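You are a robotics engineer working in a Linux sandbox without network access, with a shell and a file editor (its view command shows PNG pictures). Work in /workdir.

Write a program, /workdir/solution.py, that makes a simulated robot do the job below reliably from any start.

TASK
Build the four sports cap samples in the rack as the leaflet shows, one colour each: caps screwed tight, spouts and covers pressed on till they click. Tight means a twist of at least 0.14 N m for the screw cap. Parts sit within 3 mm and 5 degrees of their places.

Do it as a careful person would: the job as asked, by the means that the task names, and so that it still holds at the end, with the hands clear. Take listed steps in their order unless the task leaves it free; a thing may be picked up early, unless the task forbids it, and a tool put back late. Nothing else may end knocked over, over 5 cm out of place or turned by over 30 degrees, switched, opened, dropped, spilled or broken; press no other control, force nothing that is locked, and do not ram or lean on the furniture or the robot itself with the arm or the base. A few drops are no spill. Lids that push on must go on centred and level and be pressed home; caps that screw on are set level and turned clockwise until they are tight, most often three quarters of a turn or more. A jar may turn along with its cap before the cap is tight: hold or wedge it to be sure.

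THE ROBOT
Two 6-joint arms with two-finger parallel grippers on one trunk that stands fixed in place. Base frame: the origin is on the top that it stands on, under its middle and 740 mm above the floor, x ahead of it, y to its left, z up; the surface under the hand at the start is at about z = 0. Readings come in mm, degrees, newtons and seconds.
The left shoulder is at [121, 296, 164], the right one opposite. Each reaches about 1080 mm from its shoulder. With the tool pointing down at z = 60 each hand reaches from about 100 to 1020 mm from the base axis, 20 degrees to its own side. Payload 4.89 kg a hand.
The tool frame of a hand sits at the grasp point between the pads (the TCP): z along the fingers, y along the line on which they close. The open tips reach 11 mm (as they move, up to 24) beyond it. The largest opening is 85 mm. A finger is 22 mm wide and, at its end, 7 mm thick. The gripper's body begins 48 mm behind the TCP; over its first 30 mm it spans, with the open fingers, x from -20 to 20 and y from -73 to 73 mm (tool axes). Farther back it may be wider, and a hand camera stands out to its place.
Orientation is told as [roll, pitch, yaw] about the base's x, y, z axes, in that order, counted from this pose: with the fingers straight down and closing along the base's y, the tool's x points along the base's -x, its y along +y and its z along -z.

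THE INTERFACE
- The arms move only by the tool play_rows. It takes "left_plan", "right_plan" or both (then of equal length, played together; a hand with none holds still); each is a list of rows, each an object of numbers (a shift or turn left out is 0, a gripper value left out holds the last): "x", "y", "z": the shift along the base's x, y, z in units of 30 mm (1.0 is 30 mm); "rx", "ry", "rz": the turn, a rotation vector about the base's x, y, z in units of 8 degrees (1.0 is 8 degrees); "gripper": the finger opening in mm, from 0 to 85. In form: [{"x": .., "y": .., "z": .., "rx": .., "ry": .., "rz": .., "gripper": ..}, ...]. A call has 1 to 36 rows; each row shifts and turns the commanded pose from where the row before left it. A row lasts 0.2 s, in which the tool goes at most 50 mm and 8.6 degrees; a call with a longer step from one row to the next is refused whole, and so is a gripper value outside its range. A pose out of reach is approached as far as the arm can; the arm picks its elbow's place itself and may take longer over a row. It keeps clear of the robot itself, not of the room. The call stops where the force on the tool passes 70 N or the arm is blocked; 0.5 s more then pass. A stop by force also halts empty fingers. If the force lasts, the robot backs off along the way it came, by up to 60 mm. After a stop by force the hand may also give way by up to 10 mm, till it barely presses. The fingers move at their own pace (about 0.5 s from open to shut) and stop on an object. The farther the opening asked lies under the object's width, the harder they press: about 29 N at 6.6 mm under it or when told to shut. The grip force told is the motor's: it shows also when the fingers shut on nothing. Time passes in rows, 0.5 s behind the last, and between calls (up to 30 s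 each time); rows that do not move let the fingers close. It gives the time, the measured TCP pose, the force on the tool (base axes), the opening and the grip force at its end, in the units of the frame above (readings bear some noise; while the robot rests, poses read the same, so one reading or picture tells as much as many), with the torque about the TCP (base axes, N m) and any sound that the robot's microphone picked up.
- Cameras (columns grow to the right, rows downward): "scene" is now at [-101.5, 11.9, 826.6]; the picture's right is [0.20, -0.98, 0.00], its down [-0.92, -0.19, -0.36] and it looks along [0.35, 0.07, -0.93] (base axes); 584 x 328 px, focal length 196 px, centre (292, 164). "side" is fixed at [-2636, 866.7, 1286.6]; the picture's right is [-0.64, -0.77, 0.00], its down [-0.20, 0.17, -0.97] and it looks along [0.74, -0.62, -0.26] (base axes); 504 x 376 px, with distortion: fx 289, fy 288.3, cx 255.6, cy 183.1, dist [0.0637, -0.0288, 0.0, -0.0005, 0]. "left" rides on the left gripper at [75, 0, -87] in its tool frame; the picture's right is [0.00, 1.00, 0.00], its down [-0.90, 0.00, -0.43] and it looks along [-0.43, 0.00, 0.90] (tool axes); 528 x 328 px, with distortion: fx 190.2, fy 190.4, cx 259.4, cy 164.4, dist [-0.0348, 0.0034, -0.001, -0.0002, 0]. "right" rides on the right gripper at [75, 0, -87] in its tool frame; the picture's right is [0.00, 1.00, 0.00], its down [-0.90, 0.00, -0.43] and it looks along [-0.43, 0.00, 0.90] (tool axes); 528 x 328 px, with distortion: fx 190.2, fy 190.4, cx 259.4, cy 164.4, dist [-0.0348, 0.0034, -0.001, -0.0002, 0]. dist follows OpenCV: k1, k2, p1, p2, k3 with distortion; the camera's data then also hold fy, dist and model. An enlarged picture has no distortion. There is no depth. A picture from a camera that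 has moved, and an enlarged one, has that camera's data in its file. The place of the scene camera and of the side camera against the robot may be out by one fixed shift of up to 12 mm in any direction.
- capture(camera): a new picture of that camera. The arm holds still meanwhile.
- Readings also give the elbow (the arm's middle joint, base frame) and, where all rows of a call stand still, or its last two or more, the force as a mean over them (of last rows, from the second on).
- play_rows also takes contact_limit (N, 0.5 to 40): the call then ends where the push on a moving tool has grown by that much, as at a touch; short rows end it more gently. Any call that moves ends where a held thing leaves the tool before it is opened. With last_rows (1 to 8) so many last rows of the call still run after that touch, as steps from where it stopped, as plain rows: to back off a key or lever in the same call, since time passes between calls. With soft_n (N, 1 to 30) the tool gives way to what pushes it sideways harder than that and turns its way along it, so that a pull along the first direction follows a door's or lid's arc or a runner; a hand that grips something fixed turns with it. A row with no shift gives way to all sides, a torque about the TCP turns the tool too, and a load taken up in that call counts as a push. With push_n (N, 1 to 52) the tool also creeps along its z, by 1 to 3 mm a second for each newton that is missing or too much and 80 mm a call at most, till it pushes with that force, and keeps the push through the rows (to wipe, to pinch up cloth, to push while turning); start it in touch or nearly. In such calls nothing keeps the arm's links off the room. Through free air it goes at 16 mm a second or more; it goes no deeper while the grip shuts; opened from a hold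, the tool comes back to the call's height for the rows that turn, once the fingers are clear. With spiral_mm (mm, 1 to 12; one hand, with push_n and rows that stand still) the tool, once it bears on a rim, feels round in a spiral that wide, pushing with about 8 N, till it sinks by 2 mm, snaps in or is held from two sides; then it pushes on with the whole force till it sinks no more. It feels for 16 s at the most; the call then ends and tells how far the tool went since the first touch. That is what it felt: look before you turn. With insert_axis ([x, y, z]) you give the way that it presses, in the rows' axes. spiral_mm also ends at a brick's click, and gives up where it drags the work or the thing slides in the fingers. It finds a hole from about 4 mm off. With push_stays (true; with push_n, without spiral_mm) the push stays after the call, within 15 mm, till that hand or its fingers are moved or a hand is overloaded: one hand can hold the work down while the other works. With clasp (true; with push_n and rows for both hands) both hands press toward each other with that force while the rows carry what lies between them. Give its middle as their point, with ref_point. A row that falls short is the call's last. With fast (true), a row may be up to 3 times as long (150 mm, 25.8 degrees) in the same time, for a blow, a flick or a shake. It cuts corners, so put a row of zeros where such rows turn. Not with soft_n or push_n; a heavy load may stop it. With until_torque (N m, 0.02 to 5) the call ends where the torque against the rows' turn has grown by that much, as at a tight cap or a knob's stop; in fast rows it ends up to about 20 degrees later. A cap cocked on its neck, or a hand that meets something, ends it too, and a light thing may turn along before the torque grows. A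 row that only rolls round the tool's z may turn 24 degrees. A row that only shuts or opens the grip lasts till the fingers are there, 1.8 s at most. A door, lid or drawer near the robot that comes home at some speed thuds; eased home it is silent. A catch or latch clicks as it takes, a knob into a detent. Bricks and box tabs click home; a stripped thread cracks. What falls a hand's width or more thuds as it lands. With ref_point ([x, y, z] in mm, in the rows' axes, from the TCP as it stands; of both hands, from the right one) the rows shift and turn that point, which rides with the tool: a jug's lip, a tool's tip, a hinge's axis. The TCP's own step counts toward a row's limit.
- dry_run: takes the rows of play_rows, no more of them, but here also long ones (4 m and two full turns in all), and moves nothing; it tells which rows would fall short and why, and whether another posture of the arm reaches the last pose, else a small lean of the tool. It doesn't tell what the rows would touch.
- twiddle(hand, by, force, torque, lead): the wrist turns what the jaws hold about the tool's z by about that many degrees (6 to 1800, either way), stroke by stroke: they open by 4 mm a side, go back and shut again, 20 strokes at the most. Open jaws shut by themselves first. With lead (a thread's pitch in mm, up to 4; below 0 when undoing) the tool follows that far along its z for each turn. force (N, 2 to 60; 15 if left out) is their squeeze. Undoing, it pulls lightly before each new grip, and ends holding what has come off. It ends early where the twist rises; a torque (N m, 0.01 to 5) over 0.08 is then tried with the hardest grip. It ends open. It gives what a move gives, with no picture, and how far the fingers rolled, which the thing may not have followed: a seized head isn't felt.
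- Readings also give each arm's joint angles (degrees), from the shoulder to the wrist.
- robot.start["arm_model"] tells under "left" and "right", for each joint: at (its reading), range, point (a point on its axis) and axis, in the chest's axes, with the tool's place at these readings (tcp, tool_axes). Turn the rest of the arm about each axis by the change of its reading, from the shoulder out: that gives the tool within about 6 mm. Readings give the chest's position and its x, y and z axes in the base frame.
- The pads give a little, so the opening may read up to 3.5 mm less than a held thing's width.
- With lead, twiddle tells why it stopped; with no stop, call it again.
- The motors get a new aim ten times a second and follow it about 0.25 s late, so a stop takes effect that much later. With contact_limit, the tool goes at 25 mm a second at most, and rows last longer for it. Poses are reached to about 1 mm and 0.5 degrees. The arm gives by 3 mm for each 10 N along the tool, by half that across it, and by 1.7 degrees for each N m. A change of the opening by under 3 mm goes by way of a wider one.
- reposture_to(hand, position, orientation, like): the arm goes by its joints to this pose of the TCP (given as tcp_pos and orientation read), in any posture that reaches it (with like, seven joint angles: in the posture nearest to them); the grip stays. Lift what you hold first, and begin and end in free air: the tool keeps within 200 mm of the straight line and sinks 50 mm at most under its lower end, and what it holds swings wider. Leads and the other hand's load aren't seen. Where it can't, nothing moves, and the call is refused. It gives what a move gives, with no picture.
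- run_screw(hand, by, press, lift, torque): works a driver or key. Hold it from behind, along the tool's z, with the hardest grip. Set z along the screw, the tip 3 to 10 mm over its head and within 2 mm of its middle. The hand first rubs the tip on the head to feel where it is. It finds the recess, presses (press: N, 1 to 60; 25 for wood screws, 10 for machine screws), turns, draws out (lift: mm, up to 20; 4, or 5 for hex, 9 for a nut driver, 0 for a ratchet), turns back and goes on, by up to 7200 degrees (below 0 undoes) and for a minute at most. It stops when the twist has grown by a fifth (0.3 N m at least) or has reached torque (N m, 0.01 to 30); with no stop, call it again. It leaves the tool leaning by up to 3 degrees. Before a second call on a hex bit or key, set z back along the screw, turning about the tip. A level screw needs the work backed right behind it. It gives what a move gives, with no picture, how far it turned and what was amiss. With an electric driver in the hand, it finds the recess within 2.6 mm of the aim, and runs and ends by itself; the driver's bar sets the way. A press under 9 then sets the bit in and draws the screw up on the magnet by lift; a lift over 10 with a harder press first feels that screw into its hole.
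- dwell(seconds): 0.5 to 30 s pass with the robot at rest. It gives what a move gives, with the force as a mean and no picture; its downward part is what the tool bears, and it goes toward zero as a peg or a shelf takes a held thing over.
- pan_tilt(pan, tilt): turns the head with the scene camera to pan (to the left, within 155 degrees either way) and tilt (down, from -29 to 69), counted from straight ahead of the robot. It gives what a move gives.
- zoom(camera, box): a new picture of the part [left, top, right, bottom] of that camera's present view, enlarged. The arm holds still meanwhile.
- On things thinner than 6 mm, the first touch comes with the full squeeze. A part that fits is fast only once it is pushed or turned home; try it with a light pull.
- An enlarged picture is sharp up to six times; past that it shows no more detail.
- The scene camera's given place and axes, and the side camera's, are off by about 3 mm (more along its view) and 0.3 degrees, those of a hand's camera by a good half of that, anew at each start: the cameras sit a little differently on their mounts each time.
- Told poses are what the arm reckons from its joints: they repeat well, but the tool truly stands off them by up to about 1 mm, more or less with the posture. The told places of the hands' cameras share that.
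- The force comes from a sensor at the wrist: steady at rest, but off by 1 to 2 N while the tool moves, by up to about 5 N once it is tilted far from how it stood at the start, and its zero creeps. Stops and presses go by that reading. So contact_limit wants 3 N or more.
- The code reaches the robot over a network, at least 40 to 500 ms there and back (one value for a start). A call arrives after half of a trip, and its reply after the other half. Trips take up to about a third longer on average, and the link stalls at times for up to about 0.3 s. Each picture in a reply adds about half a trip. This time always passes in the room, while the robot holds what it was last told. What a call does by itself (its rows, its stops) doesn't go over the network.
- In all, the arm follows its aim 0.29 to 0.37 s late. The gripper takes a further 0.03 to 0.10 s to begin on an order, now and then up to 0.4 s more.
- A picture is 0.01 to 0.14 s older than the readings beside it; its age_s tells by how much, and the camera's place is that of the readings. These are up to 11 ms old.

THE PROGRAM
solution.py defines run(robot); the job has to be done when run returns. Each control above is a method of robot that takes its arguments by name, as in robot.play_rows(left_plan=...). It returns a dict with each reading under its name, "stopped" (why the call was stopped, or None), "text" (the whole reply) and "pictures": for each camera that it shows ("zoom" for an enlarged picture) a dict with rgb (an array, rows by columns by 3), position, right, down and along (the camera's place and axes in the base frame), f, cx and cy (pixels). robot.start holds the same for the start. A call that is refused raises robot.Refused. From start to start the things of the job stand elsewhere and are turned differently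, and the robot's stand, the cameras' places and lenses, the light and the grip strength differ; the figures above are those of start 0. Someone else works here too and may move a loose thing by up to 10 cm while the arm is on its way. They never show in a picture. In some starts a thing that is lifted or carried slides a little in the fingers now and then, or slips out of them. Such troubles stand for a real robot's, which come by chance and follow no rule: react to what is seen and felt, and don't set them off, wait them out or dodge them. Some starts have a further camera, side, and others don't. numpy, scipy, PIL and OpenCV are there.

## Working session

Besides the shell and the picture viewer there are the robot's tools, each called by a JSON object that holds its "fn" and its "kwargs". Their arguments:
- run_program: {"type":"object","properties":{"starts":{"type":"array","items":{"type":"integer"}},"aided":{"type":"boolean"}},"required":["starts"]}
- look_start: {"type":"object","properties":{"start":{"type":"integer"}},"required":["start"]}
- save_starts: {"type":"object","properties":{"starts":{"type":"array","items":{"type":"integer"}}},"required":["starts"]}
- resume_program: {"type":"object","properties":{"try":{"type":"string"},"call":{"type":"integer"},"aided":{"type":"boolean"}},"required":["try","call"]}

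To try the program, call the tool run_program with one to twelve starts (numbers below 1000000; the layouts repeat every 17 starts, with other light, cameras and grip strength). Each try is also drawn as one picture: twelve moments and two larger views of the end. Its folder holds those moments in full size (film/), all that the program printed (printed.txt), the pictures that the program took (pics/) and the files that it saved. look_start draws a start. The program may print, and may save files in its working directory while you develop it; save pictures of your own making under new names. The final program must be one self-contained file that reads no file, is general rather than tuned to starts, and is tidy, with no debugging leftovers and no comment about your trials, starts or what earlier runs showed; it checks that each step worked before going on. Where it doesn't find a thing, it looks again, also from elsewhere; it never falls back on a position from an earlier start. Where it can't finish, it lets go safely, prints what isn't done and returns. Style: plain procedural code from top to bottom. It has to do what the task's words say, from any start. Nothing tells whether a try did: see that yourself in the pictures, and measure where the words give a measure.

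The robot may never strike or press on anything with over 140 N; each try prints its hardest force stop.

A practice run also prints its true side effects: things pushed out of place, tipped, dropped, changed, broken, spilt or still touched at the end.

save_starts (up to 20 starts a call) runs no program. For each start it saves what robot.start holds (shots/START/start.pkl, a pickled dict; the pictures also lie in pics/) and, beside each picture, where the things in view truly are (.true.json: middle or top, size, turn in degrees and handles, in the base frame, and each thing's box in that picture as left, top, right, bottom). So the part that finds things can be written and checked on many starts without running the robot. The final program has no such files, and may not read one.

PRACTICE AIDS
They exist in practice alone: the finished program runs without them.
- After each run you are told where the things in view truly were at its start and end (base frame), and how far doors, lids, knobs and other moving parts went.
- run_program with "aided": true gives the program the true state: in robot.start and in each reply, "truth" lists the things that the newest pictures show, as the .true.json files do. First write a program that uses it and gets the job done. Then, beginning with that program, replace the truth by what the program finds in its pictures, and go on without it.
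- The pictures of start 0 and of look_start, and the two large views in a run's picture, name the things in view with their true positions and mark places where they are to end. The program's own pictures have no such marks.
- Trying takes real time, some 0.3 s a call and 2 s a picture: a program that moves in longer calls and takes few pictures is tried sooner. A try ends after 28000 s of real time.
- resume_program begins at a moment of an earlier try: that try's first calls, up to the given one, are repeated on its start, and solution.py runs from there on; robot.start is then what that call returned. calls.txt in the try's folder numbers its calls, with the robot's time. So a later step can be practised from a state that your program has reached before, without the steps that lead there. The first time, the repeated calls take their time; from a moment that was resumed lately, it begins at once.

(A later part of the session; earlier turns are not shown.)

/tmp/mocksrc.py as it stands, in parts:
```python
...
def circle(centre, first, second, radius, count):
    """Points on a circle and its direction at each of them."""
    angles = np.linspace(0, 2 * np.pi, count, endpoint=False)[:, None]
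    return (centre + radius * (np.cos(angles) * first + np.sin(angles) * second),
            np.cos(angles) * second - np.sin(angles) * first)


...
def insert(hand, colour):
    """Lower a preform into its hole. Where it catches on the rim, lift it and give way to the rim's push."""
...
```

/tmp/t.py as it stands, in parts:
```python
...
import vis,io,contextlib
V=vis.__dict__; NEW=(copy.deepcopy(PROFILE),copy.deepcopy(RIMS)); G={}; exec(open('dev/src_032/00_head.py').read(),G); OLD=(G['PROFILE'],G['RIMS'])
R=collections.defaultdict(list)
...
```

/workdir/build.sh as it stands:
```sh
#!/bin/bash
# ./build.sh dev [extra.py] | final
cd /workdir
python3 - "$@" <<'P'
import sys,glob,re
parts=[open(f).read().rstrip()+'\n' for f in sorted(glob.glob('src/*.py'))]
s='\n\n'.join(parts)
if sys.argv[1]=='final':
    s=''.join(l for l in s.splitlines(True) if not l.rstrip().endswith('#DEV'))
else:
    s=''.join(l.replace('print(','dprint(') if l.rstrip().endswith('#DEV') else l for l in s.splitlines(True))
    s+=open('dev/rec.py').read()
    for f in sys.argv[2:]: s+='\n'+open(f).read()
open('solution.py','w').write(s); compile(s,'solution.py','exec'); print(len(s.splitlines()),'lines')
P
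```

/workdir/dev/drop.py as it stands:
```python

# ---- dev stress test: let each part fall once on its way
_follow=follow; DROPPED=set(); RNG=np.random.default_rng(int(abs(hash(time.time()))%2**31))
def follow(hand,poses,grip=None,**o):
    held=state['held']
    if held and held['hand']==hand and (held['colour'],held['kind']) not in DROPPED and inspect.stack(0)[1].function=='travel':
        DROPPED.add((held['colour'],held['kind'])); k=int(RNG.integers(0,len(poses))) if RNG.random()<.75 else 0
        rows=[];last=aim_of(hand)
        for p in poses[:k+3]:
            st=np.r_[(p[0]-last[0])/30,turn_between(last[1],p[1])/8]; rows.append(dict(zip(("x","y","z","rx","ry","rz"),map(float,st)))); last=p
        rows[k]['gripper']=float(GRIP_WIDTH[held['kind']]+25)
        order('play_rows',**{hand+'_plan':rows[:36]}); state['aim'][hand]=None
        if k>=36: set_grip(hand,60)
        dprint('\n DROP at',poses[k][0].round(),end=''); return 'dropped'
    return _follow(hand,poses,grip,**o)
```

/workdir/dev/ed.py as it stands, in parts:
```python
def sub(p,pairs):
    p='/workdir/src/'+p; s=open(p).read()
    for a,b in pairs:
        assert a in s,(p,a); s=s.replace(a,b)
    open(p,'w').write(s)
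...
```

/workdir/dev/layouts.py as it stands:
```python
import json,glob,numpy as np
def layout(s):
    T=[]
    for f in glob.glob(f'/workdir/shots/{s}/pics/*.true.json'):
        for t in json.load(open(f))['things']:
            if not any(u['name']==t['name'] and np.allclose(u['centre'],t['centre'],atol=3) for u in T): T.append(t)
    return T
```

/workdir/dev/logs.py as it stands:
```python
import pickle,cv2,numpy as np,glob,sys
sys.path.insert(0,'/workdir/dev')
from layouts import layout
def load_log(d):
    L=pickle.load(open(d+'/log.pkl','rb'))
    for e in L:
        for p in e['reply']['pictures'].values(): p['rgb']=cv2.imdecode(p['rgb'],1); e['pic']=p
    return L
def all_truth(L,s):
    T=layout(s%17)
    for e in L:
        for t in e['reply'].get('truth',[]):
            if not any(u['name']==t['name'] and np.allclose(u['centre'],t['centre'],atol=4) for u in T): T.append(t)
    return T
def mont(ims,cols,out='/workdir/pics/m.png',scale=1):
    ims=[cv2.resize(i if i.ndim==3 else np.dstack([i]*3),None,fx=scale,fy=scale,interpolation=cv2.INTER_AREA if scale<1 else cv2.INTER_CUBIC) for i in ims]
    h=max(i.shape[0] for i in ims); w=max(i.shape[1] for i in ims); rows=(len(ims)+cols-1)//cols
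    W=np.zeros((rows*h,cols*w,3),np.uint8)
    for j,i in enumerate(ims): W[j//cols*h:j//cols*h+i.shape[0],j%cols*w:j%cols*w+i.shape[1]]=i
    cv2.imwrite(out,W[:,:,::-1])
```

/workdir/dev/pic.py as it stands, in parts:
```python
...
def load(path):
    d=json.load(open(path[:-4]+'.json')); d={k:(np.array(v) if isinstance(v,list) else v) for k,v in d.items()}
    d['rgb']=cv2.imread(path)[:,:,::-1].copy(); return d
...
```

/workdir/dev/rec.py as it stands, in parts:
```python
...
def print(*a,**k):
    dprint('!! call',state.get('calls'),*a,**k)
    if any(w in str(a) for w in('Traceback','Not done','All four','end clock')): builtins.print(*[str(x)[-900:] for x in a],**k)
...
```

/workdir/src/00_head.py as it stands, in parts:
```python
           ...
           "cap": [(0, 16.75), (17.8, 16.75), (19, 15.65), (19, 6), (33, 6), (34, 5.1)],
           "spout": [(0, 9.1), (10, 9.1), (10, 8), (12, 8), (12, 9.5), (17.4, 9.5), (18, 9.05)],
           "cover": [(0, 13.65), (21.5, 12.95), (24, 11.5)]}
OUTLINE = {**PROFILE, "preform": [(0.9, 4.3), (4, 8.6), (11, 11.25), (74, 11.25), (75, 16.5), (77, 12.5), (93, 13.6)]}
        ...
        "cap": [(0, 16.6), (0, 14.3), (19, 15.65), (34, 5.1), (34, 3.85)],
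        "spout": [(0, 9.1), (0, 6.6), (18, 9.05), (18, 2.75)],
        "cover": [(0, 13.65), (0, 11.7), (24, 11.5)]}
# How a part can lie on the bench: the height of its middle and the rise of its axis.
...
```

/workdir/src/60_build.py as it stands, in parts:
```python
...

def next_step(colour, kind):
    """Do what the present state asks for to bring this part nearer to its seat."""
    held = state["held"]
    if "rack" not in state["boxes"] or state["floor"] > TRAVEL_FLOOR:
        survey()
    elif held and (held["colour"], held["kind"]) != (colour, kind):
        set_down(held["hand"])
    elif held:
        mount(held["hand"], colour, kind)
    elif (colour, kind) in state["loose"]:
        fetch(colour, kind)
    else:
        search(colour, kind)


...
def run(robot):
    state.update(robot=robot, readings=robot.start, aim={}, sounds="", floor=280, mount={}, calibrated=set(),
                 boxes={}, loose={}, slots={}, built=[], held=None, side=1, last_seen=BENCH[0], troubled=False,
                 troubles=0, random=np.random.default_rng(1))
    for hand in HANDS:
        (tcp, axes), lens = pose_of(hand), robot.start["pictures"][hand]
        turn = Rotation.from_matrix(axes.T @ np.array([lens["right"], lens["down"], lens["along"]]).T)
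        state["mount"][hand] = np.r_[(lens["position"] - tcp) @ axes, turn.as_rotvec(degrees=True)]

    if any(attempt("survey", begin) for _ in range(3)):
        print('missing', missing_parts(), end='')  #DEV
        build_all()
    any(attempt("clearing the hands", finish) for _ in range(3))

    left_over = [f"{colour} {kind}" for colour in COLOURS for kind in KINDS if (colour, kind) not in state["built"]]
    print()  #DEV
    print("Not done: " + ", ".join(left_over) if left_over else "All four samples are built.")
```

```bash
cd /workdir; export OMP_NUM_THREADS=1 OPENBLAS_NUM_THREADS=1; python3 - <<'E'
import sys; sys.path.insert(0,'dev')
from ed import *
sub('00_head.py',[('"spout": [(0, 9.1), (10, 9.1), (10, 8)','"spout": [(0, 8.9), (10, 8.9), (10, 8)'),('"spout": [(0, 9.1), (0, 6.6)','"spout": [(0, 8.9), (0, 6.5)'),
('"cover": [(0, 13.65), (21.5, 12.95), (24, 11.5)]','"cover": [(0, 13.85), (21.5, 12.95), (24, 11.5)]'),('[(0, 13.65), (0, 11.7)','[(0, 13.85), (0, 11.7)')])
E
(python3 /tmp/t.py | grep ", 1)" &) ; python3 dev/t_find.py "x['scale']>1.6 and not x['usual'] and x['kind'] in('spout','cover')"; sleep 45; grep -B3 -A3 "left the\|leaves\|no longer\|HEARD" runs/028_start11[28]/dev.txt runs/027*/printed.txt | cut -c1-260 | head -40; grep -n "left the\|slipped\|leav" runs/028_start11[28]/calls.txt | cut -c1-250| head
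```

```text
('cover', False, np.True_) 15/15 t 0.5 margin [0.37 0.48 0.61] score [1.67 1.7  1.79] err [1.  0.4 0.4] false 0
('spout', False, np.True_) 10/10 t 0.5 margin [0.21 0.22 0.29] score [1.5  1.5  1.56] err [0.8 0.7 0.3] false 0
runs/028_start112/dev.txt-  wedge [ 0.2  6.1 10.5] 340 j6 171.1 -> [-0.2  3.7 10. ] j6 -165.2 h 85.9 
runs/028_start112/dev.txt-  wedge [ 0.8 -6.4  5. ] 335 j6 165.5 -> [ 1.3 -1.1  2. ] j6 -120.5 h 83.6  the torque grew by the amount
runs/028_start112/dev.txt-  wedge [1.5 6.4 7.4] 335 j6 169.3 -> [1.6 3.1 2.9] j6 167.0 h 84.8 the torque grew by the amount   rack [0.5 2.7 0.1] 0.69  sample [-0.   0.2 -1.5] 0.71
runs/028_start112/dev.txt:== red cap 387.0  part [ 0.7 -1.2  0. ] 1.0  width 33.7  HEARD thud call 163
runs/028_start112/dev.txt-
runs/028_start112/dev.txt:!! call 164 red cap: stopped in row 2 (left hand): the held thing left the tool; the commanded pose is now the measured one
runs/028_start112/dev.txt-
runs/028_start112/dev.txt-!! call 254 red cap: it is not to be found
runs/028_start112/dev.txt-
--
runs/028_start118/dev.txt-  wedge [3.  1.5 3.8] 340 j6 171.5 -> [ 4.2 -0.3  1.6] j6 -164.9 h 83.4 
runs/028_start118/dev.txt-  wedge [-5.4  0.5  7.8] 335 j6 166.1 -> [-1.  -1.2  1.9] j6 144.0 h 85.2 the torque grew by the amount 
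runs/028_start118/dev.txt-  wedge [ 1.6 -2.8  3.6] 315 j6 148.3 -> [1.7 0.5 0. ] j6 145.8 h 85.0 the torque grew by the amount   rack [-0.4  0.2 -0. ] 0.93  sample [ 0.1 -0.2 -0.6] 0.75
runs/028_start118/dev.txt:== yellow cap 393.0  part [-0.4 -0.8  0. ] 1.0  width 33.3  HEARD thud call 186
runs/028_start118/dev.txt-
runs/028_start118/dev.txt:!! call 186 yellow cap: stopped in row 14 (left hand): the held thing left the tool; the commanded pose is now the measured one
runs/028_start118/dev.txt-  part [-0.3 -0.5  0. ] 1.0  width 33.3  held [ 0.6  0.2 -0.2 -0.6] 0.81 2  rack [-0.5 -0.8 -0.1] 1.0  sample [-0.4  0.1 -0.2] 0.82  foot 89.1 stopped  [0.5 0.  1.3] thud
runs/028_start118/dev.txt-  wedge [-1.1  0.9  8. ] 330 j6 161.9 -> [-3.1  3.5  7.4] j6 -168.1 h 85.7 
runs/028_start118/dev.txt-  wedge [2.7 0.2 4.3] 335 j6 168.0 -> [ 2.   0.6 -0.8] j6 -132.2 h 83.5  the torque grew by the amount
--
runs/028_start118/dev.txt-  wedge [ 4.  -0.6  4.4] 335 j6 166.8 -> [1.4 1.2 0.1] j6 -133.4 h 83.3  the torque grew by the amount
runs/028_start118/dev.txt-  wedge [-3.3  1.6  5.4] 335 j6 167.1 -> [-1.7 -0.2  1. ] j6 162.1 h 84.6 the torque grew by the amount   rack [-0.3  0.1 -0.1] 0.91  sample [-1.   1.1 -0.8] 0.77
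runs/028_start118/dev.txt-== red spout 684.5  part [-0.1 -0.4  0. ] 1.0  width 18.5  held [ 0.6 -0.4  0.2 -0.4] 0.93 2  rack [-0.  -0.3  0.1] 0.97  sample [-1.4  0.7  0.1] 0.68  foot 103.8  [-0.2 -0.2 14. ] snap  rack [-0.3  0.2  0.1] 0.82  sample [ 0.4 -0.2 -
runs/028_start118/dev.txt:== blue spout 719.0  part [-0.3 -0.8  0. ] 1.0  width 18.9  HEARD thud call 334
runs/028_start118/dev.txt-
runs/028_start118/dev.txt:!! call 334 blue spout: stopped in row 9 (left hand): the held thing left the tool; the commanded pose is now the measured one
runs/028_start118/dev.txt-
runs/028_start118/dev.txt-!! call 337 blue spout: no hand can reach it
runs/028_start118/dev.txt-
```

```bash
cd /workdir; python3 - <<'E'
s=open('dev/drop.py').read()
s=s.replace("k=int(RNG.integers(0,len(poses))) if RNG.random()<.75 else 0\n","k=int(RNG.integers(0,min(len(poses),12 if RNG.random()<.7 else 99)))\n        if RNG.random()<.5: return _follow(hand,poses,grip,**o)\n")
open('dev/drop.py','w').write(s)
E
./build.sh dev dev/drop.py
```

```text
1909 lines
```

{"fn": "run_program", "kwargs": {"starts": [201,202,203,204,205,206,207,208], "aided": true}}

```text
start 201: the program ran to its end; ended at 3740 s after 1617 calls; force stops 0; side effects: none; picture: runs/033_start201/film.png
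truly, at the start (base frame, mm): sample rack middle [227.0, 64.0, 21.0], turned -91.0 degrees; preform middle [379.0, 388.0, 24.0], turned -63.0 degrees; preform middle [333.0, 477.0, 24.0], turned -63.0 degrees; preform middle [402.0, 343.0, 24.0], turned -63.0 degrees; preform middle [356.0, 433.0, 24.0], turned -63.0 degrees; screw cap middle [340.0, 88.0, 17.0], turned -6.0 degrees; spout middle [275.0, -362.0, 9.0], turned 20.0 degrees; dust cover middle [285.0, -120.0, 12.0], turned 109.0 degrees; screw cap middle [150.0, -198.0, 17.0], turned 93.0 degrees; spout middle [334.0, 195.0, 9.0], turned 113.0 degrees; dust cover middle [397.0, 2.0, 12.0], turned -37.0 degrees; screw cap middle [41.0, -233.0, 17.0], turned -93.0 degrees; dust cover middle [272.0, -178.0, 12.0], turned 118.0 degrees; screw cap middle [301.0, -47.0, 17.0], turned -171.0 degrees; dust cover middle [291.0, 31.0, 12.0], turned 87.0 degrees; leaflet middle [551.0, 3.0, 133.0], turned -89.0 degrees
truly, at the end (base frame, mm): sample rack middle [227.0, 64.0, 21.0], turned -92.0 degrees; preform middle [230.0, 163.0, 55.0], turned 142.0 degrees; preform middle [244.0, 301.0, 14.0], turned 88.0 degrees; preform middle [226.0, 32.0, 55.0], turned 65.0 degrees; preform middle [224.0, -34.0, 55.0], turned 13.0 degrees; screw cap middle [226.0, 166.0, 109.0], turned -157.0 degrees; spout middle [275.0, -362.0, 9.0], turned 20.0 degrees; dust cover middle [285.0, -120.0, 12.0], turned 109.0 degrees; screw cap middle [150.0, -198.0, 17.0], turned 93.0 degrees; dust cover middle [345.0, -107.0, 12.0], turned -116.0 degrees; screw cap middle [226.0, 32.0, 102.0], turned 11.0 degrees; dust cover middle [226.0, 32.0, 116.0], turned 142.0 degrees; screw cap middle [224.0, -34.0, 102.0], turned 57.0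 degrees; dust cover middle [224.0, -34.0, 116.0], turned 112.0 degrees
Not done: grey cap, grey spout, grey cover, blue preform, blue cap, blue spout, blue cover
end clock 3740.0 calls 1617 cpu 545

start 202: the program ran to its end; ended at 3204 s after 1736 calls; force stops 0; side effects: none; picture: runs/033_start202/film.png
truly, at the start (base frame, mm): sample rack middle [352.0, 39.0, 21.0], turned -83.0 degrees; preform middle [416.0, 327.0, 24.0], turned -74.0 degrees; preform middle [389.0, 424.0, 24.0], turned -74.0 degrees; preform middle [430.0, 279.0, 24.0], turned -74.0 degrees; preform middle [402.0, 376.0, 24.0], turned -74.0 degrees; screw cap middle [463.0, -200.0, 17.0], turned 124.0 degrees; spout middle [233.0, -239.0, 9.0], turned 70.0 degrees; dust cover middle [188.0, -40.0, 12.0], turned -100.0 degrees; screw cap middle [262.0, 80.0, 17.0], turned -81.0 degrees; spout middle [154.0, -196.0, 9.0], turned 104.0 degrees; dust cover middle [271.0, -18.0, 12.0], turned 146.0 degrees; screw cap middle [478.0, 3.0, 17.0], turned -89.0 degrees; spout middle [477.0, -54.0, 9.0], turned 83.0 degrees; dust cover middle [199.0, -284.0, 12.0], turned 169.0 degrees; screw cap middle [341.0, -201.0, 17.0], turned -25.0 degrees; spout middle [575.0, -247.0, 9.0], turned -12.0 degrees
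truly, at the end (base frame, mm): sample rack middle [351.0, 38.0, 21.0], turned -83.0 degrees; preform middle [340.0, 137.0, 55.0], turned 143.0 degrees; preform middle [213.0, 180.0, 14.0], turned -99.0 degrees; preform middle [355.0, 6.0, 55.0], turned 144.0 degrees; preform middle [275.0, 300.0, 14.0], turned -81.0 degrees; screw cap middle [340.0, 137.0, 102.0], turned -28.0 degrees; dust cover middle [340.0, 137.0, 116.0], turned -134.0 degrees; screw cap middle [262.0, 80.0, 17.0], turned -81.0 degrees; spout middle [154.0, -196.0, 9.0], turned 104.0 degrees; dust cover middle [271.0, -18.0, 12.0], turned 146.0 degrees; screw cap middle [355.0, 6.0, 102.0], turned -110.0 degrees; spout middle [355.0, 6.0, 113.0], turned 69.0 degrees; dust cover middle [355.0, 6.0, 116.0], turned -145.0 degrees; screw cap middle [341.0, -201.0, 17.0], turned -25.0 degrees; spout middle [575.0, -247.0, 9.0], turned -12.0 degrees; dust cover middle [210.0, -115.0, 12.0], turned -3.0 degrees
Not done: blue preform, blue cap, blue spout, blue cover, yellow preform, yellow cap, yellow spout, yellow cover
end clock 3203.5 calls 1736 cpu 218

start 203: the program ran to its end; ended at 1460 s after 758 calls; force stops 0; side effects: none; picture: runs/033_start203/film.png
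truly, at the start (base frame, mm): sample rack middle [352.0, 42.0, 21.0], turned -180.0 degrees; preform middle [310.0, 316.0, 24.0], turned -104.0 degrees; preform middle [334.0, 415.0, 24.0], turned -104.0 degrees; preform middle [298.0, 268.0, 24.0], turned -104.0 degrees; preform middle [322.0, 366.0, 24.0], turned -104.0 degrees; dust cover middle [489.0, -129.0, 12.0], turned 148.0 degrees; screw cap middle [483.0, -328.0, 17.0], turned 131.0 degrees; leaflet middle [660.0, -15.0, 133.0], turned -88.0 degrees
truly, at the end (base frame, mm): sample rack middle [348.0, 43.0, 21.0], turned -180.0 degrees; preform middle [446.0, 43.0, 55.0], turned 165.0 degrees; screw cap middle [446.0, 43.0, 102.0], turned -170.0 degrees; dust cover middle [446.0, 43.0, 116.0], turned -151.0 degrees; screw cap middle [381.0, 43.0, 102.0], turned 88.0 degrees; dust cover middle [381.0, 43.0, 116.0], turned 121.0 degrees; screw cap middle [316.0, 42.0, 102.0], turned -82.0 degrees; spout middle [467.0, -66.0, 9.0], turned 177.0 degrees
Not done: red spout, red cover
end clock 1459.5 calls 758 cpu 112

start 204: the program ran to its end; ended at 1336 s after 683 calls; force stops 0; side effects: none; picture: runs/033_start204/film.png
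truly, at the start (base frame, mm): sample rack middle [118.0, 186.0, 21.0], turned -13.0 degrees; preform middle [270.0, 347.0, 24.0], turned -105.0 degrees; preform middle [296.0, 444.0, 24.0], turned -105.0 degrees; preform middle [257.0, 299.0, 24.0], turned -105.0 degrees; preform middle [283.0, 396.0, 24.0], turned -105.0 degrees; screw cap middle [386.0, -97.0, 17.0], turned 77.0 degrees; spout middle [385.0, 58.0, 9.0], turned -61.0 degrees; screw cap middle [386.0, -232.0, 17.0], turned 17.0 degrees; leaflet middle [596.0, 73.0, 133.0], turned -94.0 degrees; preform cradle middle [278.0, 371.0, 12.0], turned -105.0 degrees
truly, at the end (base frame, mm): sample rack middle [116.0, 186.0, 21.0], turned -13.0 degrees; preform middle [18.0, 209.0, 55.0], turned -56.0 degrees; preform middle [83.0, 194.0, 55.0], turned -83.0 degrees; preform middle [148.0, 180.0, 55.0], turned 144.0 degrees; preform middle [212.0, 165.0, 55.0], turned 65.0 degrees; screw cap middle [19.0, 209.0, 102.0], turned -44.0 degrees; dust cover middle [19.0, 209.0, 116.0], turned 5.0 degrees; screw cap middle [83.0, 194.0, 102.0], turned -176.0 degrees; dust cover middle [83.0, 194.0, 116.0], turned -53.0 degrees; screw cap middle [148.0, 180.0, 102.0], turned -146.0 degrees; dust cover middle [148.0, 180.0, 116.0], turned -121.0 degrees
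All four samples are built.
end clock 1335.9 calls 683 cpu 120

start 205: the program ran to its end; ended at 2611 s after 1020 calls; force stops 0; side effects: none; picture: runs/033_start205/film.png
truly, at the start (base frame, mm): sample rack middle [195.0, 134.0, 21.0], turned -17.0 degrees; preform middle [260.0, 346.0, 24.0], turned -105.0 degrees; preform middle [287.0, 443.0, 24.0], turned -105.0 degrees; preform middle [247.0, 297.0, 24.0], turned -105.0 degrees; preform middle [274.0, 395.0, 24.0], turned -105.0 degrees; screw cap middle [315.0, -114.0, 17.0], turned 39.0 degrees; dust cover middle [383.0, -366.0, 12.0], turned 70.0 degrees; screw cap middle [245.0, -120.0, 17.0], turned -65.0 degrees; spout middle [174.0, -179.0, 9.0], turned -15.0 degrees; dust cover middle [494.0, -227.0, 12.0], turned 121.0 degrees; screw cap middle [415.0, 108.0, 17.0], turned -101.0 degrees; spout middle [310.0, -49.0, 9.0], turned -47.0 degrees; dust cover middle [354.0, -182.0, 12.0], turned 133.0 degrees; screw cap middle [292.0, -251.0, 17.0], turned 140.0 degrees; spout middle [55.0, -165.0, 9.0], turned -177.0 degrees; dust cover middle [138.0, -309.0, 12.0], turned 143.0 degrees
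truly, at the end (base frame, mm): sample rack middle [191.0, 128.0, 21.0], turned -15.0 degrees; preform middle [95.0, 154.0, 55.0], turned -60.0 degrees; preform middle [536.0, 219.0, 14.0], turned 178.0 degrees; preform middle [223.0, 120.0, 55.0], turned 84.0 degrees; preform middle [286.0, 103.0, 55.0], turned 158.0 degrees; screw cap middle [95.0, 154.0, 102.0], turned -173.0 degrees; dust cover middle [95.0, 154.0, 116.0], turned 121.0 degrees; screw cap middle [245.0, -120.0, 17.0], turned -65.0 degrees; spout middle [174.0, -179.0, 9.0], turned -15.0 degrees; dust cover middle [494.0, -227.0, 12.0], turned 121.0 degrees; screw cap middle [223.0, 120.0, 102.0], turned -37.0 degrees; dust cover middle [223.0, 120.0, 116.0], turned -88.0 degrees; screw cap middle [563.0, -95.0, 17.0], turned 118.0 degrees; spout middle [55.0, -165.0, 9.0], turned -177.0 degrees; dust cover middle [138.0, -309.0, 12.0], turned 143.0 degrees
Not done: blue preform, blue cap, blue spout, blue cover, yellow cap, yellow spout, yellow cover
end clock 2610.6 calls 1020 cpu 229

start 206: the program ran to its end; ended at 2576 s after 1084 calls; force stops 0; side effects: none; picture: runs/033_start206/film.png
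truly, at the start (base frame, mm): sample rack middle [255.0, 128.0, 21.0], turned 100.0 degrees; preform middle [260.0, 403.0, 24.0], turned -101.0 degrees; preform middle [278.0, 502.0, 24.0], turned -101.0 degrees; preform middle [251.0, 354.0, 24.0], turned -101.0 degrees; preform middle [269.0, 453.0, 24.0], turned -101.0 degrees; screw cap middle [176.0, -64.0, 17.0], turned -126.0 degrees; spout middle [384.0, -39.0, 9.0], turned -28.0 degrees; dust cover middle [168.0, 130.0, 12.0], turned 54.0 degrees; screw cap middle [342.0, -145.0, 17.0], turned -17.0 degrees; dust cover middle [336.0, 155.0, 12.0], turned 175.0 degrees; screw cap middle [367.0, 94.0, 17.0], turned -154.0 degrees; dust cover middle [193.0, -133.0, 12.0], turned 153.0 degrees; screw cap middle [329.0, -69.0, 17.0], turned -32.0 degrees; spout middle [340.0, 7.0, 9.0], turned 103.0 degrees; dust cover middle [301.0, -270.0, 12.0], turned 119.0 degrees; leaflet middle [573.0, 115.0, 133.0], turned -96.0 degrees
truly, at the end (base frame, mm): sample rack middle [254.0, 129.0, 21.0], turned 100.0 degrees; preform middle [272.0, 31.0, 55.0], turned 90.0 degrees; preform middle [260.0, 96.0, 55.0], turned -97.0 degrees; preform middle [249.0, 162.0, 55.0], turned 78.0 degrees; preform middle [237.0, 226.0, 55.0], turned 96.0 degrees; dust cover middle [168.0, 130.0, 12.0], turned 54.0 degrees; screw cap middle [260.0, 96.0, 102.0], turned 115.0 degrees; dust cover middle [260.0, 96.0, 116.0], turned -166.0 degrees; screw cap middle [248.0, 162.0, 102.0], turned 155.0 degrees; dust cover middle [248.0, 162.0, 116.0], turned 126.0 degrees; screw cap middle [237.0, 226.0, 102.0], turned -11.0 degrees; dust cover middle [237.0, 226.0, 116.0], turned 75.0 degrees
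Not done: grey cap, grey spout, grey cover
end clock 2575.5 calls 1084 cpu 393

start 207: the program ran to its end; ended at 1415 s after 731 calls; force stops 0; side effects: none; picture: runs/033_start207/film.png
truly, at the start (base frame, mm): sample rack middle [359.0, 180.0, 21.0], turned -111.0 degrees; preform middle [256.0, 462.0, 24.0], turned -69.0 degrees; preform middle [220.0, 556.0, 24.0], turned -69.0 degrees; preform middle [273.0, 415.0, 24.0], turned -69.0 degrees; preform middle [238.0, 510.0, 24.0], turned -69.0 degrees; screw cap middle [40.0, 85.0, 17.0], turned 4.0 degrees; dust cover middle [353.0, -120.0, 12.0], turned -49.0 degrees; spout middle [478.0, -148.0, 9.0], turned 9.0 degrees; screw cap middle [342.0, -64.0, 17.0], turned -7.0 degrees; dust cover middle [426.0, -92.0, 12.0], turned -68.0 degrees; leaflet middle [613.0, 133.0, 133.0], turned -90.0 degrees; preform cradle middle [248.0, 486.0, 12.0], turned -69.0 degrees
truly, at the end (base frame, mm): sample rack middle [357.0, 180.0, 21.0], turned -111.0 degrees; preform middle [392.0, 272.0, 55.0], turned 141.0 degrees; preform middle [369.0, 211.0, 55.0], turned -43.0 degrees; preform middle [346.0, 150.0, 55.0], turned -129.0 degrees; preform middle [322.0, 88.0, 55.0], turned 19.0 degrees; screw cap middle [392.0, 272.0, 102.0], turned 177.0 degrees; dust cover middle [392.0, 272.0, 116.0], turned -41.0 degrees; screw cap middle [369.0, 211.0, 102.0], turned 70.0 degrees; dust cover middle [369.0, 211.0, 116.0], turned -21.0 degrees; spout middle [346.0, 150.0, 113.0], turned 169.0 degrees; screw cap middle [322.0, 88.0, 102.0], turned 106.0 degrees; dust cover middle [322.0, 88.0, 116.0], turned 166.0 degrees
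All four samples are built.
end clock 1414.7 calls 731 cpu 98

start 208: the program ran to its end; ended at 2413 s after 1226 calls; force stops 0; side effects: none; picture: runs/033_start208/film.png
truly, at the start (base frame, mm): sample rack middle [300.0, 0.0, 21.0], turned -90.0 degrees; preform middle [334.0, 301.0, 24.0], turned -86.0 degrees; preform middle [326.0, 402.0, 24.0], turned -86.0 degrees; preform middle [338.0, 251.0, 24.0], turned -86.0 degrees; preform middle [330.0, 352.0, 24.0], turned -86.0 degrees; screw cap middle [273.0, -390.0, 17.0], turned 83.0 degrees; dust cover middle [392.0, -36.0, 12.0], turned 179.0 degrees; screw cap middle [162.0, -112.0, 17.0], turned 166.0 degrees; spout middle [106.0, -230.0, 9.0], turned -82.0 degrees; screw cap middle [295.0, -269.0, 17.0], turned -122.0 degrees; spout middle [157.0, -52.0, 9.0], turned 97.0 degrees; dust cover middle [220.0, 59.0, 12.0], turned 144.0 degrees; screw cap middle [217.0, -201.0, 17.0], turned 47.0 degrees; spout middle [288.0, -202.0, 9.0], turned 6.0 degrees; dust cover middle [350.0, -326.0, 12.0], turned 66.0 degrees; leaflet middle [580.0, 8.0, 133.0], turned -80.0 degrees
truly, at the end (base frame, mm): sample rack middle [299.0, 0.0, 21.0], turned -90.0 degrees; preform middle [298.0, 100.0, 55.0], turned 166.0 degrees; preform middle [298.0, 34.0, 55.0], turned 131.0 degrees; preform middle [299.0, -33.0, 55.0], turned -71.0 degrees; preform middle [299.0, -98.0, 55.0], turned 65.0 degrees; screw cap middle [298.0, 100.0, 102.0], turned 25.0 degrees; dust cover middle [298.0, 100.0, 116.0], turned -149.0 degrees; screw cap middle [298.0, 34.0, 102.0], turned -37.0 degrees; dust cover middle [298.0, 34.0, 116.0], turned -138.0 degrees; screw cap middle [294.0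, -73.0, 56.0], turned 57.0 degrees; spout middle [157.0, -52.0, 9.0], turned 97.0 degrees; dust cover middle [220.0, 59.0, 12.0], turned 144.0 degrees; screw cap middle [299.0, -99.0, 102.0], turned -23.0 degrees; spout middle [299.0, -99.0, 113.0], turned -6.0 degrees; dust cover middle [299.0, -99.0, 116.0], turned -29.0 degrees
Not done: red cap, red spout, red cover
end clock 2413.1 calls 1226 cpu 332
```

```bash
cd /workdir; cat dev/t_sum.py; python3 dev/t_sum.py 033 | cut -c1-330
```

```text
import sys,re,glob,itertools
for d in sorted(sum([glob.glob('/workdir/runs/'+a+'*') for a in sys.argv[1:]],[])):
    print('#',d.split('/')[-1]); s=open(d+'/dev.txt').read(); ok=0
    for blk in s.split('\n== ')[1:]:
        head=' '.join(blk.split()[:2]); ev=[]
        for m in re.finditer(r'DROP at (\[[^\]]*\])|!! call (\d+) (?:\w+ \w+|clearing the hands|survey): (.*)|width ([\d.]+) lean (-?\d+) (-?\d+) ([\d.]+)',blk):
            if m[1]: ev.append(('D'+','.join(re.findall(r'-?\d+',m[1])),''))
            elif m[2]:
                if m[3]!='dropped': ev.append((m[3].replace('it is ','').replace('the ','')[:34],m[2]))
            else: ev.append(('g%s'%m[5]+('c' if float(m[7])-float(m[4])<14 else '')+('!' if float(m[4])<5 else ''),''))
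        if len(ev)<=1: ok+=1; continue
        out=[]
        for k,g in itertools.groupby(ev,key=lambda e:e[0]):
            g=list(g); out.append(k+('@'+g[0][1] if g[0][1] else '')+('x%d'%len(g) if len(g)>1 else ''))
        print(' ',head,':','; '.join(out)[:330])
    print('  plain',ok)
# 033_start201
  blue preform : g50; D396,291,207; g86c; g46x4; g41; g46x4; g47; g46; g42; g47; g46x2; g41; g47x2; g41; g47x2; g41x3; g47x2; g46x3; g41; g47; g42; g41; g47; g46; g42; g41; g47x2; g41; g46x2; g47; g46x3
  grey cap : not where it was@837; g0; D227,165,185; not to be found@946x5
  yellow cap : not where it was@1335; g0
  red spout : g30; D242,-1,184; g89; g-44; g0
  red cover : g0; D232,13,178; g115c; not where it was@1539; g45; g0
  yellow cover : g0; D278,14,180; g0; grey cap, grey spout, grey cover, @1617
  plain 5
# 033_start202
  blue preform : g50; D504,435,176; g63; g47x2; g46x6; g47; g46x3; g47; g46x5; g47x2; g46x11; g47; g46x2; g47x3; g46x4; g47; g46x3; g47
  yellow preform : g50; D532,377,208; g90c; g41; g47; g46x2; g41x3; g47; g41; g46; g47x2; g46; g47; g41; g46x5; g41; g42; g47; g46; g41; g46; g41; g46x2; g41x2; g47x3; g46; g47; g46; g47; g46; g41; g46x2; g47; g46; g47; g46
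  red cap : g0; D417,13,188; g0
  grey cap : g0; D442,-46,218; g-125; g-45; g0
  red cover : g0; blue preform, blue cap, blue spout@1736
  plain 5
# 033_start203
  blue preform : g50; D502,232,207; g46
  grey cap : g0; D440,23,186; g80; g45; g0
  blue spout : g0; D334,-72,251; fingers did not get it@361; g44; g0
  red spout : not where it was@401; fingers did not get it@408x14
  grey spout : not where it was@502; g0; D424,-7,202; g15; g0
  yellow spout : g0; D355,-314,198; g0
  blue cover : g0; D355,-52,413; g165!; fingers did not get it@641; g165!; fingers did not get it@649; g165!; fingers did not get it@657; g-135; stopped in row 29 (left hand): hel@680; g135; g45; g0
  grey cover : g0; red spout, red cover@758
  plain 7
# 033_start204
  red preform : g50; D234,219,193; g65
  yellow preform : g50; D237,179,208; g-47
  blue cap : g0; D209,-262,221; g-135; g45; g0
  yellow spout : g0; D154,85,179; g-1
  red spout : g0; D232,130,256; g0
  blue spout : g0; D212,204,318; not where it was@459; g9c; g-44; g0
  grey spout : g0; D325,-75,216; g0
  yellow cover : g0; D174,76,191; g0
  blue cover : not where it was@644; g0; D166,33,199; g0
  plain 7
# 033_start205
  blue preform : g50; D377,248,247; not where it was@170x3; no hand can reach it@190x3
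  grey preform : g50; D343,283,177; g67
  yellow cap : g0; D323,-96,214; not to be found@439x5
  red cover : g0; D352,-163,185; g0
  grey cover : g0!; fingers did not get it@893; not where it was@896; g0; D462,-272,218; g-135; not where it was@947; g135; g45; g0; blue preform, blue cap, blue spout@1020
  plain 6
# 033_start206
  blue preform : g50; D398,456,175; g47
  yellow preform : g50; D367,413,182; g46
  red cap : g0; D299,135,190; g0
  grey cap : g0; D273,-32,265; not to be found@310x5
  blue cap : not where it was@720; g0
  red spout : g30; D399,277,175; g-12c; g-44; g0
  blue cover : g0; D314,145,177; g165!; fingers did not get it@902; g165!; fingers did not get it@910; g165!; fingers did not get it@918; g-135; g-45; g0
  red cover : g0; D240,98,191; g45; g0
  yellow cover : g0; D357,-141,225; g0; grey cap, grey spout, grey cover@1084
  plain 5
# 033_start207
  red preform : g50; D447,393,217; g57
  blue preform : g50; D404,459,277; g66
  yellow preform : g50; D389,493,179; g56
  red cap : g0; D311,-150,216; g0
  blue cap : g0; D253,97,235; g125; g-45; g0
  blue spout : g0; D163,-48,186; g-44; g0
  red cover : g0; D314,22,178; g0
  yellow cover : g0; D366,29,186; g135; g45; g0
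  grey cover : g0; D359,252,180; g-135; g45; g0
  plain 7
# 033_start208
  red preform : g60; D417,231,178; g56c; fingers did not get it@80; g56c; fingers did not get it@89; g66c; g46; g41; g42; g-46; g-47; stopped in row 8 (left hand): held@172; g56
  yellow preform : g50; D281,-96,226; g66
  blue cap : not where it was@311; g0
  red cap : g0; D289,-15,181; not where it was@376x9; g-150c; fingers did not get it@819; not where it was@822x4
  grey cap : g0; D358,-98,244; g0
  yellow spout : g0; D306,-117,175; not where it was@972x6; g0
  grey spout : g-15; g0
  grey cover : g0; D368,17,185; g0
  blue cover : g0; D296,-124,194; g0
  yellow cover : g0; D331,-193,188; g0; red cap, red spout, red cover@1226
  plain 4
```

```bash
cd /workdir; export OMP_NUM_THREADS=1 OPENBLAS_NUM_THREADS=1; grep -A8 "== red spout" runs/033_start203/dev.txt | cut -c1-260; echo; grep -A10 "== blue cover" runs/033_start203/dev.txt | cut -c1-300; echo; grep -A10 "== red cap" runs/033_start208/dev.txt | cut -c1-300;echo; grep -A12 "== yellow spout" runs/033_start208/dev.txt | cut -c1-300; echo; grep -A6 "== grey cap" runs/033_start201/dev.txt | cut -c1-300; cat > dev/t_pics.py <<'E'
# try:call ... -> the first picture at or after each call
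import sys; sys.path.insert(0,'/workdir/dev')
from logs import *
ims=[]; C={}
for a in sys.argv[1:]:
    t,cs=a.split(':'); L=C.setdefault(t,None) or pickle.load(open(glob.glob('/workdir/runs/'+t.replace('_','_start'))[0]+'/log.pkl','rb')); C[t]=L
    for c in cs.split(','):
        e=next(e for e in L if e['call']>=int(c)); im=cv2.imdecode(e['reply']['pictures']['zoom']['rgb'],1).copy()
        cv2.putText(im,'%s c%d %s'%(t,e['call'],e['tag'][2]),(2,14),0,.55,(255,0,255),2); ims.append(im)
mont(ims,4,scale=.75)
E
python3 dev/t_pics.py 033_203:402,410,635 033_208:374,380,969,975 033_201:845,852 033_205:168,186 033_206:896
```

```text
== red spout 855.8  part spout [ 349. -108.    9.] 1.0
!! call 401 red spout: it is not where it was
  part spout [ 349. -108.    9.] 1.0
!! call 408 red spout: the fingers did not get it
  part spout [ 349. -108.    9.] 1.0
!! call 415 red spout: the fingers did not get it
  part spout [ 349. -108.    9.] 1.0
!! call 422 red spout: the fingers did not get it
  part spout [ 349. -108.    9.] 1.0

== blue cover 1194.6  part cover [ 88. -85.  12.] 1.0  width 26.8 lean 0 0 46.5   HEARD thud call 627

 DROP at [355. -52. 413.]
!! call 627 blue cover: dropped
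  part cover [501.  39.  12.] -1.0  part cover [501.  39.  12.] -1.0  width 0.0 lean 165 -7 36.5 
!! call 641 blue cover: the fingers did not get it
  part cover [501.  39.  12.] -1.0  width 0.0 lean 165 -7 36.5 
!! call 649 blue cover: the fingers did not get it
  part cover [500.  39.  12.] -1.0  width 0.0 lean 165 -7 36.5 
!! call 657 blue cover: the fingers did not get it
  part cover [501.  39.  12.] -1.0  dragged [500.  39.  24.] [ 0.5 -0.9  0. ] -0.97 [526.  -5.  44.]  part cover [524.  -2.  12.] -1.0  part cover [524.  -2.  12.] -1.0  width 26.8 lean -135 0 46.5   HEARD thud call 680

== red cap 750.8  part cap [ 295. -269.   17.] 1.0  width 33.2 lean 0 0 52.5 
 DROP at [289. -15. 181.]
!! call 364 red cap: dropped
  rack [-0.4  0.6  0. ] 0.58  sample [-2.9 -2.2 -3.8] 0.22  part cap [289. -72.  53.] -0.6
!! call 376 red cap: it is not where it was
  rack [0.2 0.1 0. ] 0.66  sample [ 0.2 -2.1 -7.2] 0.42  part cap [288. -72.  52.] -0.6
!! call 406 red cap: it is not where it was
  rack [-0.3  0.1  0. ] 0.51  sample [-5.6  4.7 -1. ] 0.32  part cap [289. -71.  53.] -0.6
!! call 462 red cap: it is not where it was
  rack [ 0.3  0.  -0. ] 0.68  sample [ 0.3 -2.3 -7.7] 0.41  part cap [289. -71.  53.] -0.6
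!! call 477 red cap: it is not where it was

== yellow spout 1985.3  part spout [ 288. -202.    9.] 1.0  width 18.0 lean 0 0 38.0   HEARD thud call 951

 DROP at [ 306. -117.  175.]
!! call 951 yellow spout: dropped
  rack [ 0.  -0.2 -0.1] 0.52  sample [-0.9  0.5 -4.6] 0.26  part spout [ 305. -127.   51.] 1.0
!! call 972 yellow spout: it is not where it was
  rack [-0.2  0.3  0.2] 0.59  sample [-1.4  1.2 -3.1] 0.21  part spout [ 305. -127.   50.] 1.0
!! call 984 yellow spout: it is not where it was
  rack [-0.3 -0.1  0.3] 0.53  sample [-1.3  0.6 -4. ] 0.2  part spout [ 304. -127.   49.] 1.0
!! call 1002 yellow spout: it is not where it was
  rack [ 0.2  0.3 -0.1] 0.61  sample [ 1.3  5.8 -3.5] 0.23  part spout [ 304. -127.   50.] 1.0
!! call 1017 yellow spout: it is not where it was
  rack [ 0.3 -0.5 -0.3] 0.49  sample [-1.3  1.6 -2.5] 0.26  part spout [ 305. -127.   51.] 1.0

== grey cap 1567.0
!! call 837 grey cap: it is not where it was
  part cap [311.  46.  17.] 1.0  part cap [311.  46.  17.] 1.0  width 33.3 lean 0 0 52.5 
 DROP at [227. 165. 185.]
!! call 852 grey cap: dropped
  rack [-1.9  0.4  0.1] 0.69  sample [-2.4  2.9 -5.7] 0.36
!! call 946 grey cap: it is not to be found
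```

View /workdir/pics/m.png

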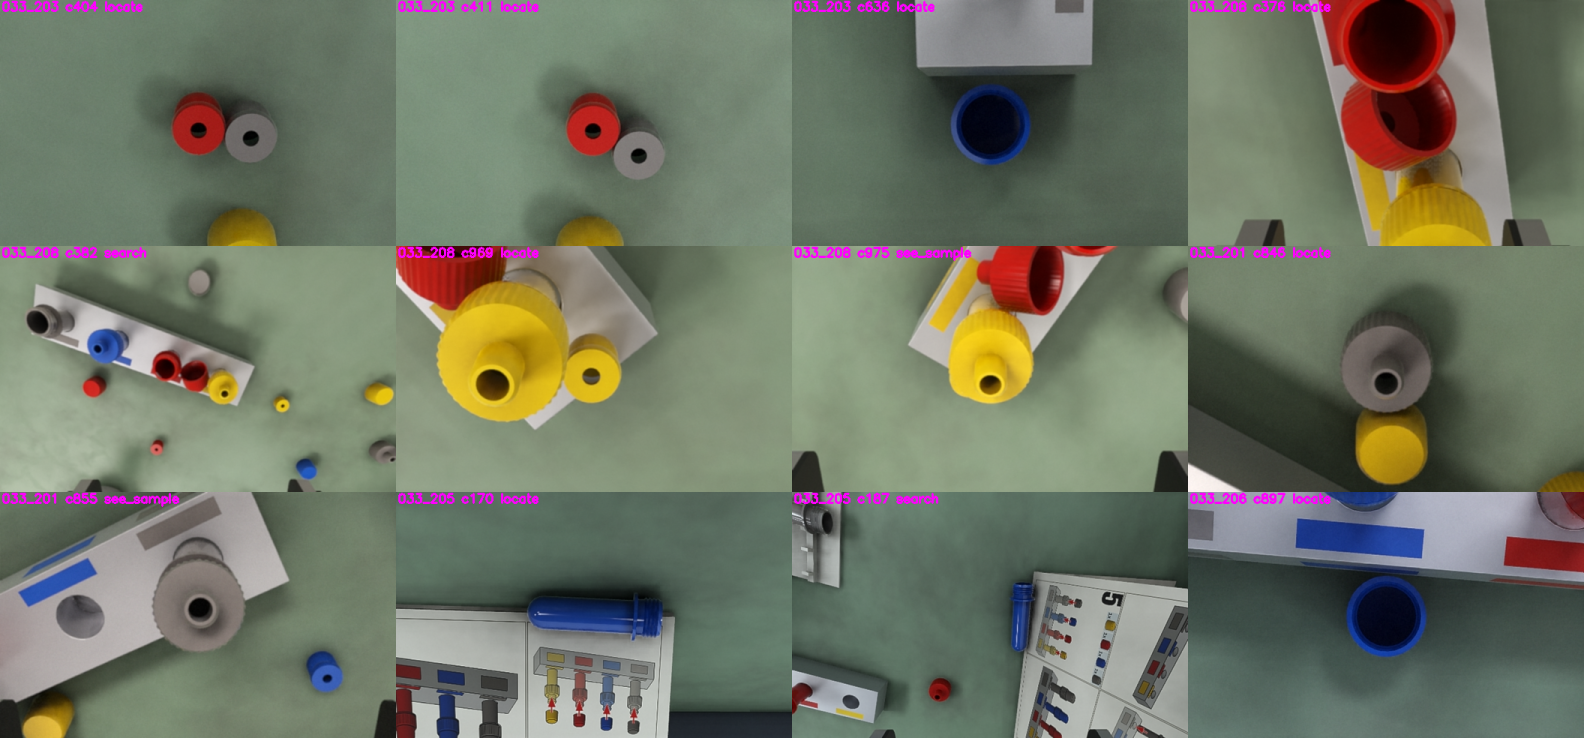

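```bash
cd /workdir; export OMP_NUM_THREADS=1 OPENBLAS_NUM_THREADS=1; cat > /tmp/t.py <<'E'
import sys; sys.path.insert(0,'/workdir/dev')
from logs import *
ims=[]
for d,lo in (('033_start205',340),('033_start206',205)):
    L=pickle.load(open('runs/'+d+'/log.pkl','rb')); seen={}
    for e in L:
        if e['note'] and e['note'][1]=='cap' and e['tag'][2] in ('search','next_step') or e['tag'][1]=='survey' and e['call']>lo:
            for t in e['reply'].get('truth',[]):
                if t['name']=='screw cap' and t['centre'][2]<80: seen.setdefault((*t['centre'],t['tilt']),[]).append((e,t))
    print(d,{k:len(v) for k,v in seen.items()}, [t['centre']+[t['yaw']] for e in L[:6] for t in e['reply']['truth'] if t['name']=='leaflet'][:1])
    for k,v in seen.items():
        if k[3]>5 or k[0]>550:
            for e,t in v[:4]:
                im=cv2.imdecode(e['reply']['pictures']['zoom']['rgb'],1).copy(); p=e['reply']['pictures']['zoom']; c=(np.array(t['centre'])-p['position'])@np.array([p['right'],p['down'],p['along']]).T
                cv2.circle(im,(int(p['cx']+p['f']*c[0]/c[2]),int(p['cy']+p['f']*c[1]/c[2])),30,(255,0,255)); cv2.putText(im,'%s c%d'%(d[9:],e['call']),(2,14),0,.55,(255,0,255),2); ims.append(im)
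mont(ims[:8],4,scale=.75)
E
python3 /tmp/t.py
```

```text
033_start205 {(245.0, -120.0, 17.0, 0): 135, (563.0, -95.0, 17.0, 125): 135} []
033_start206 {(176.0, -64.0, 17.0, 0): 1, (342.0, -145.0, 17.0, 0): 1, (302.0, 133.0, 17.0, 0): 1, (329.0, -69.0, 17.0, 0): 1, (685.0, -54.0, 14.0, 125): 135, (341.0, -154.0, 17.0, 0): 135, (333.0, -71.0, 17.0, 0): 135} [[573.0, 115.0, 133.0, -96.0]]
```

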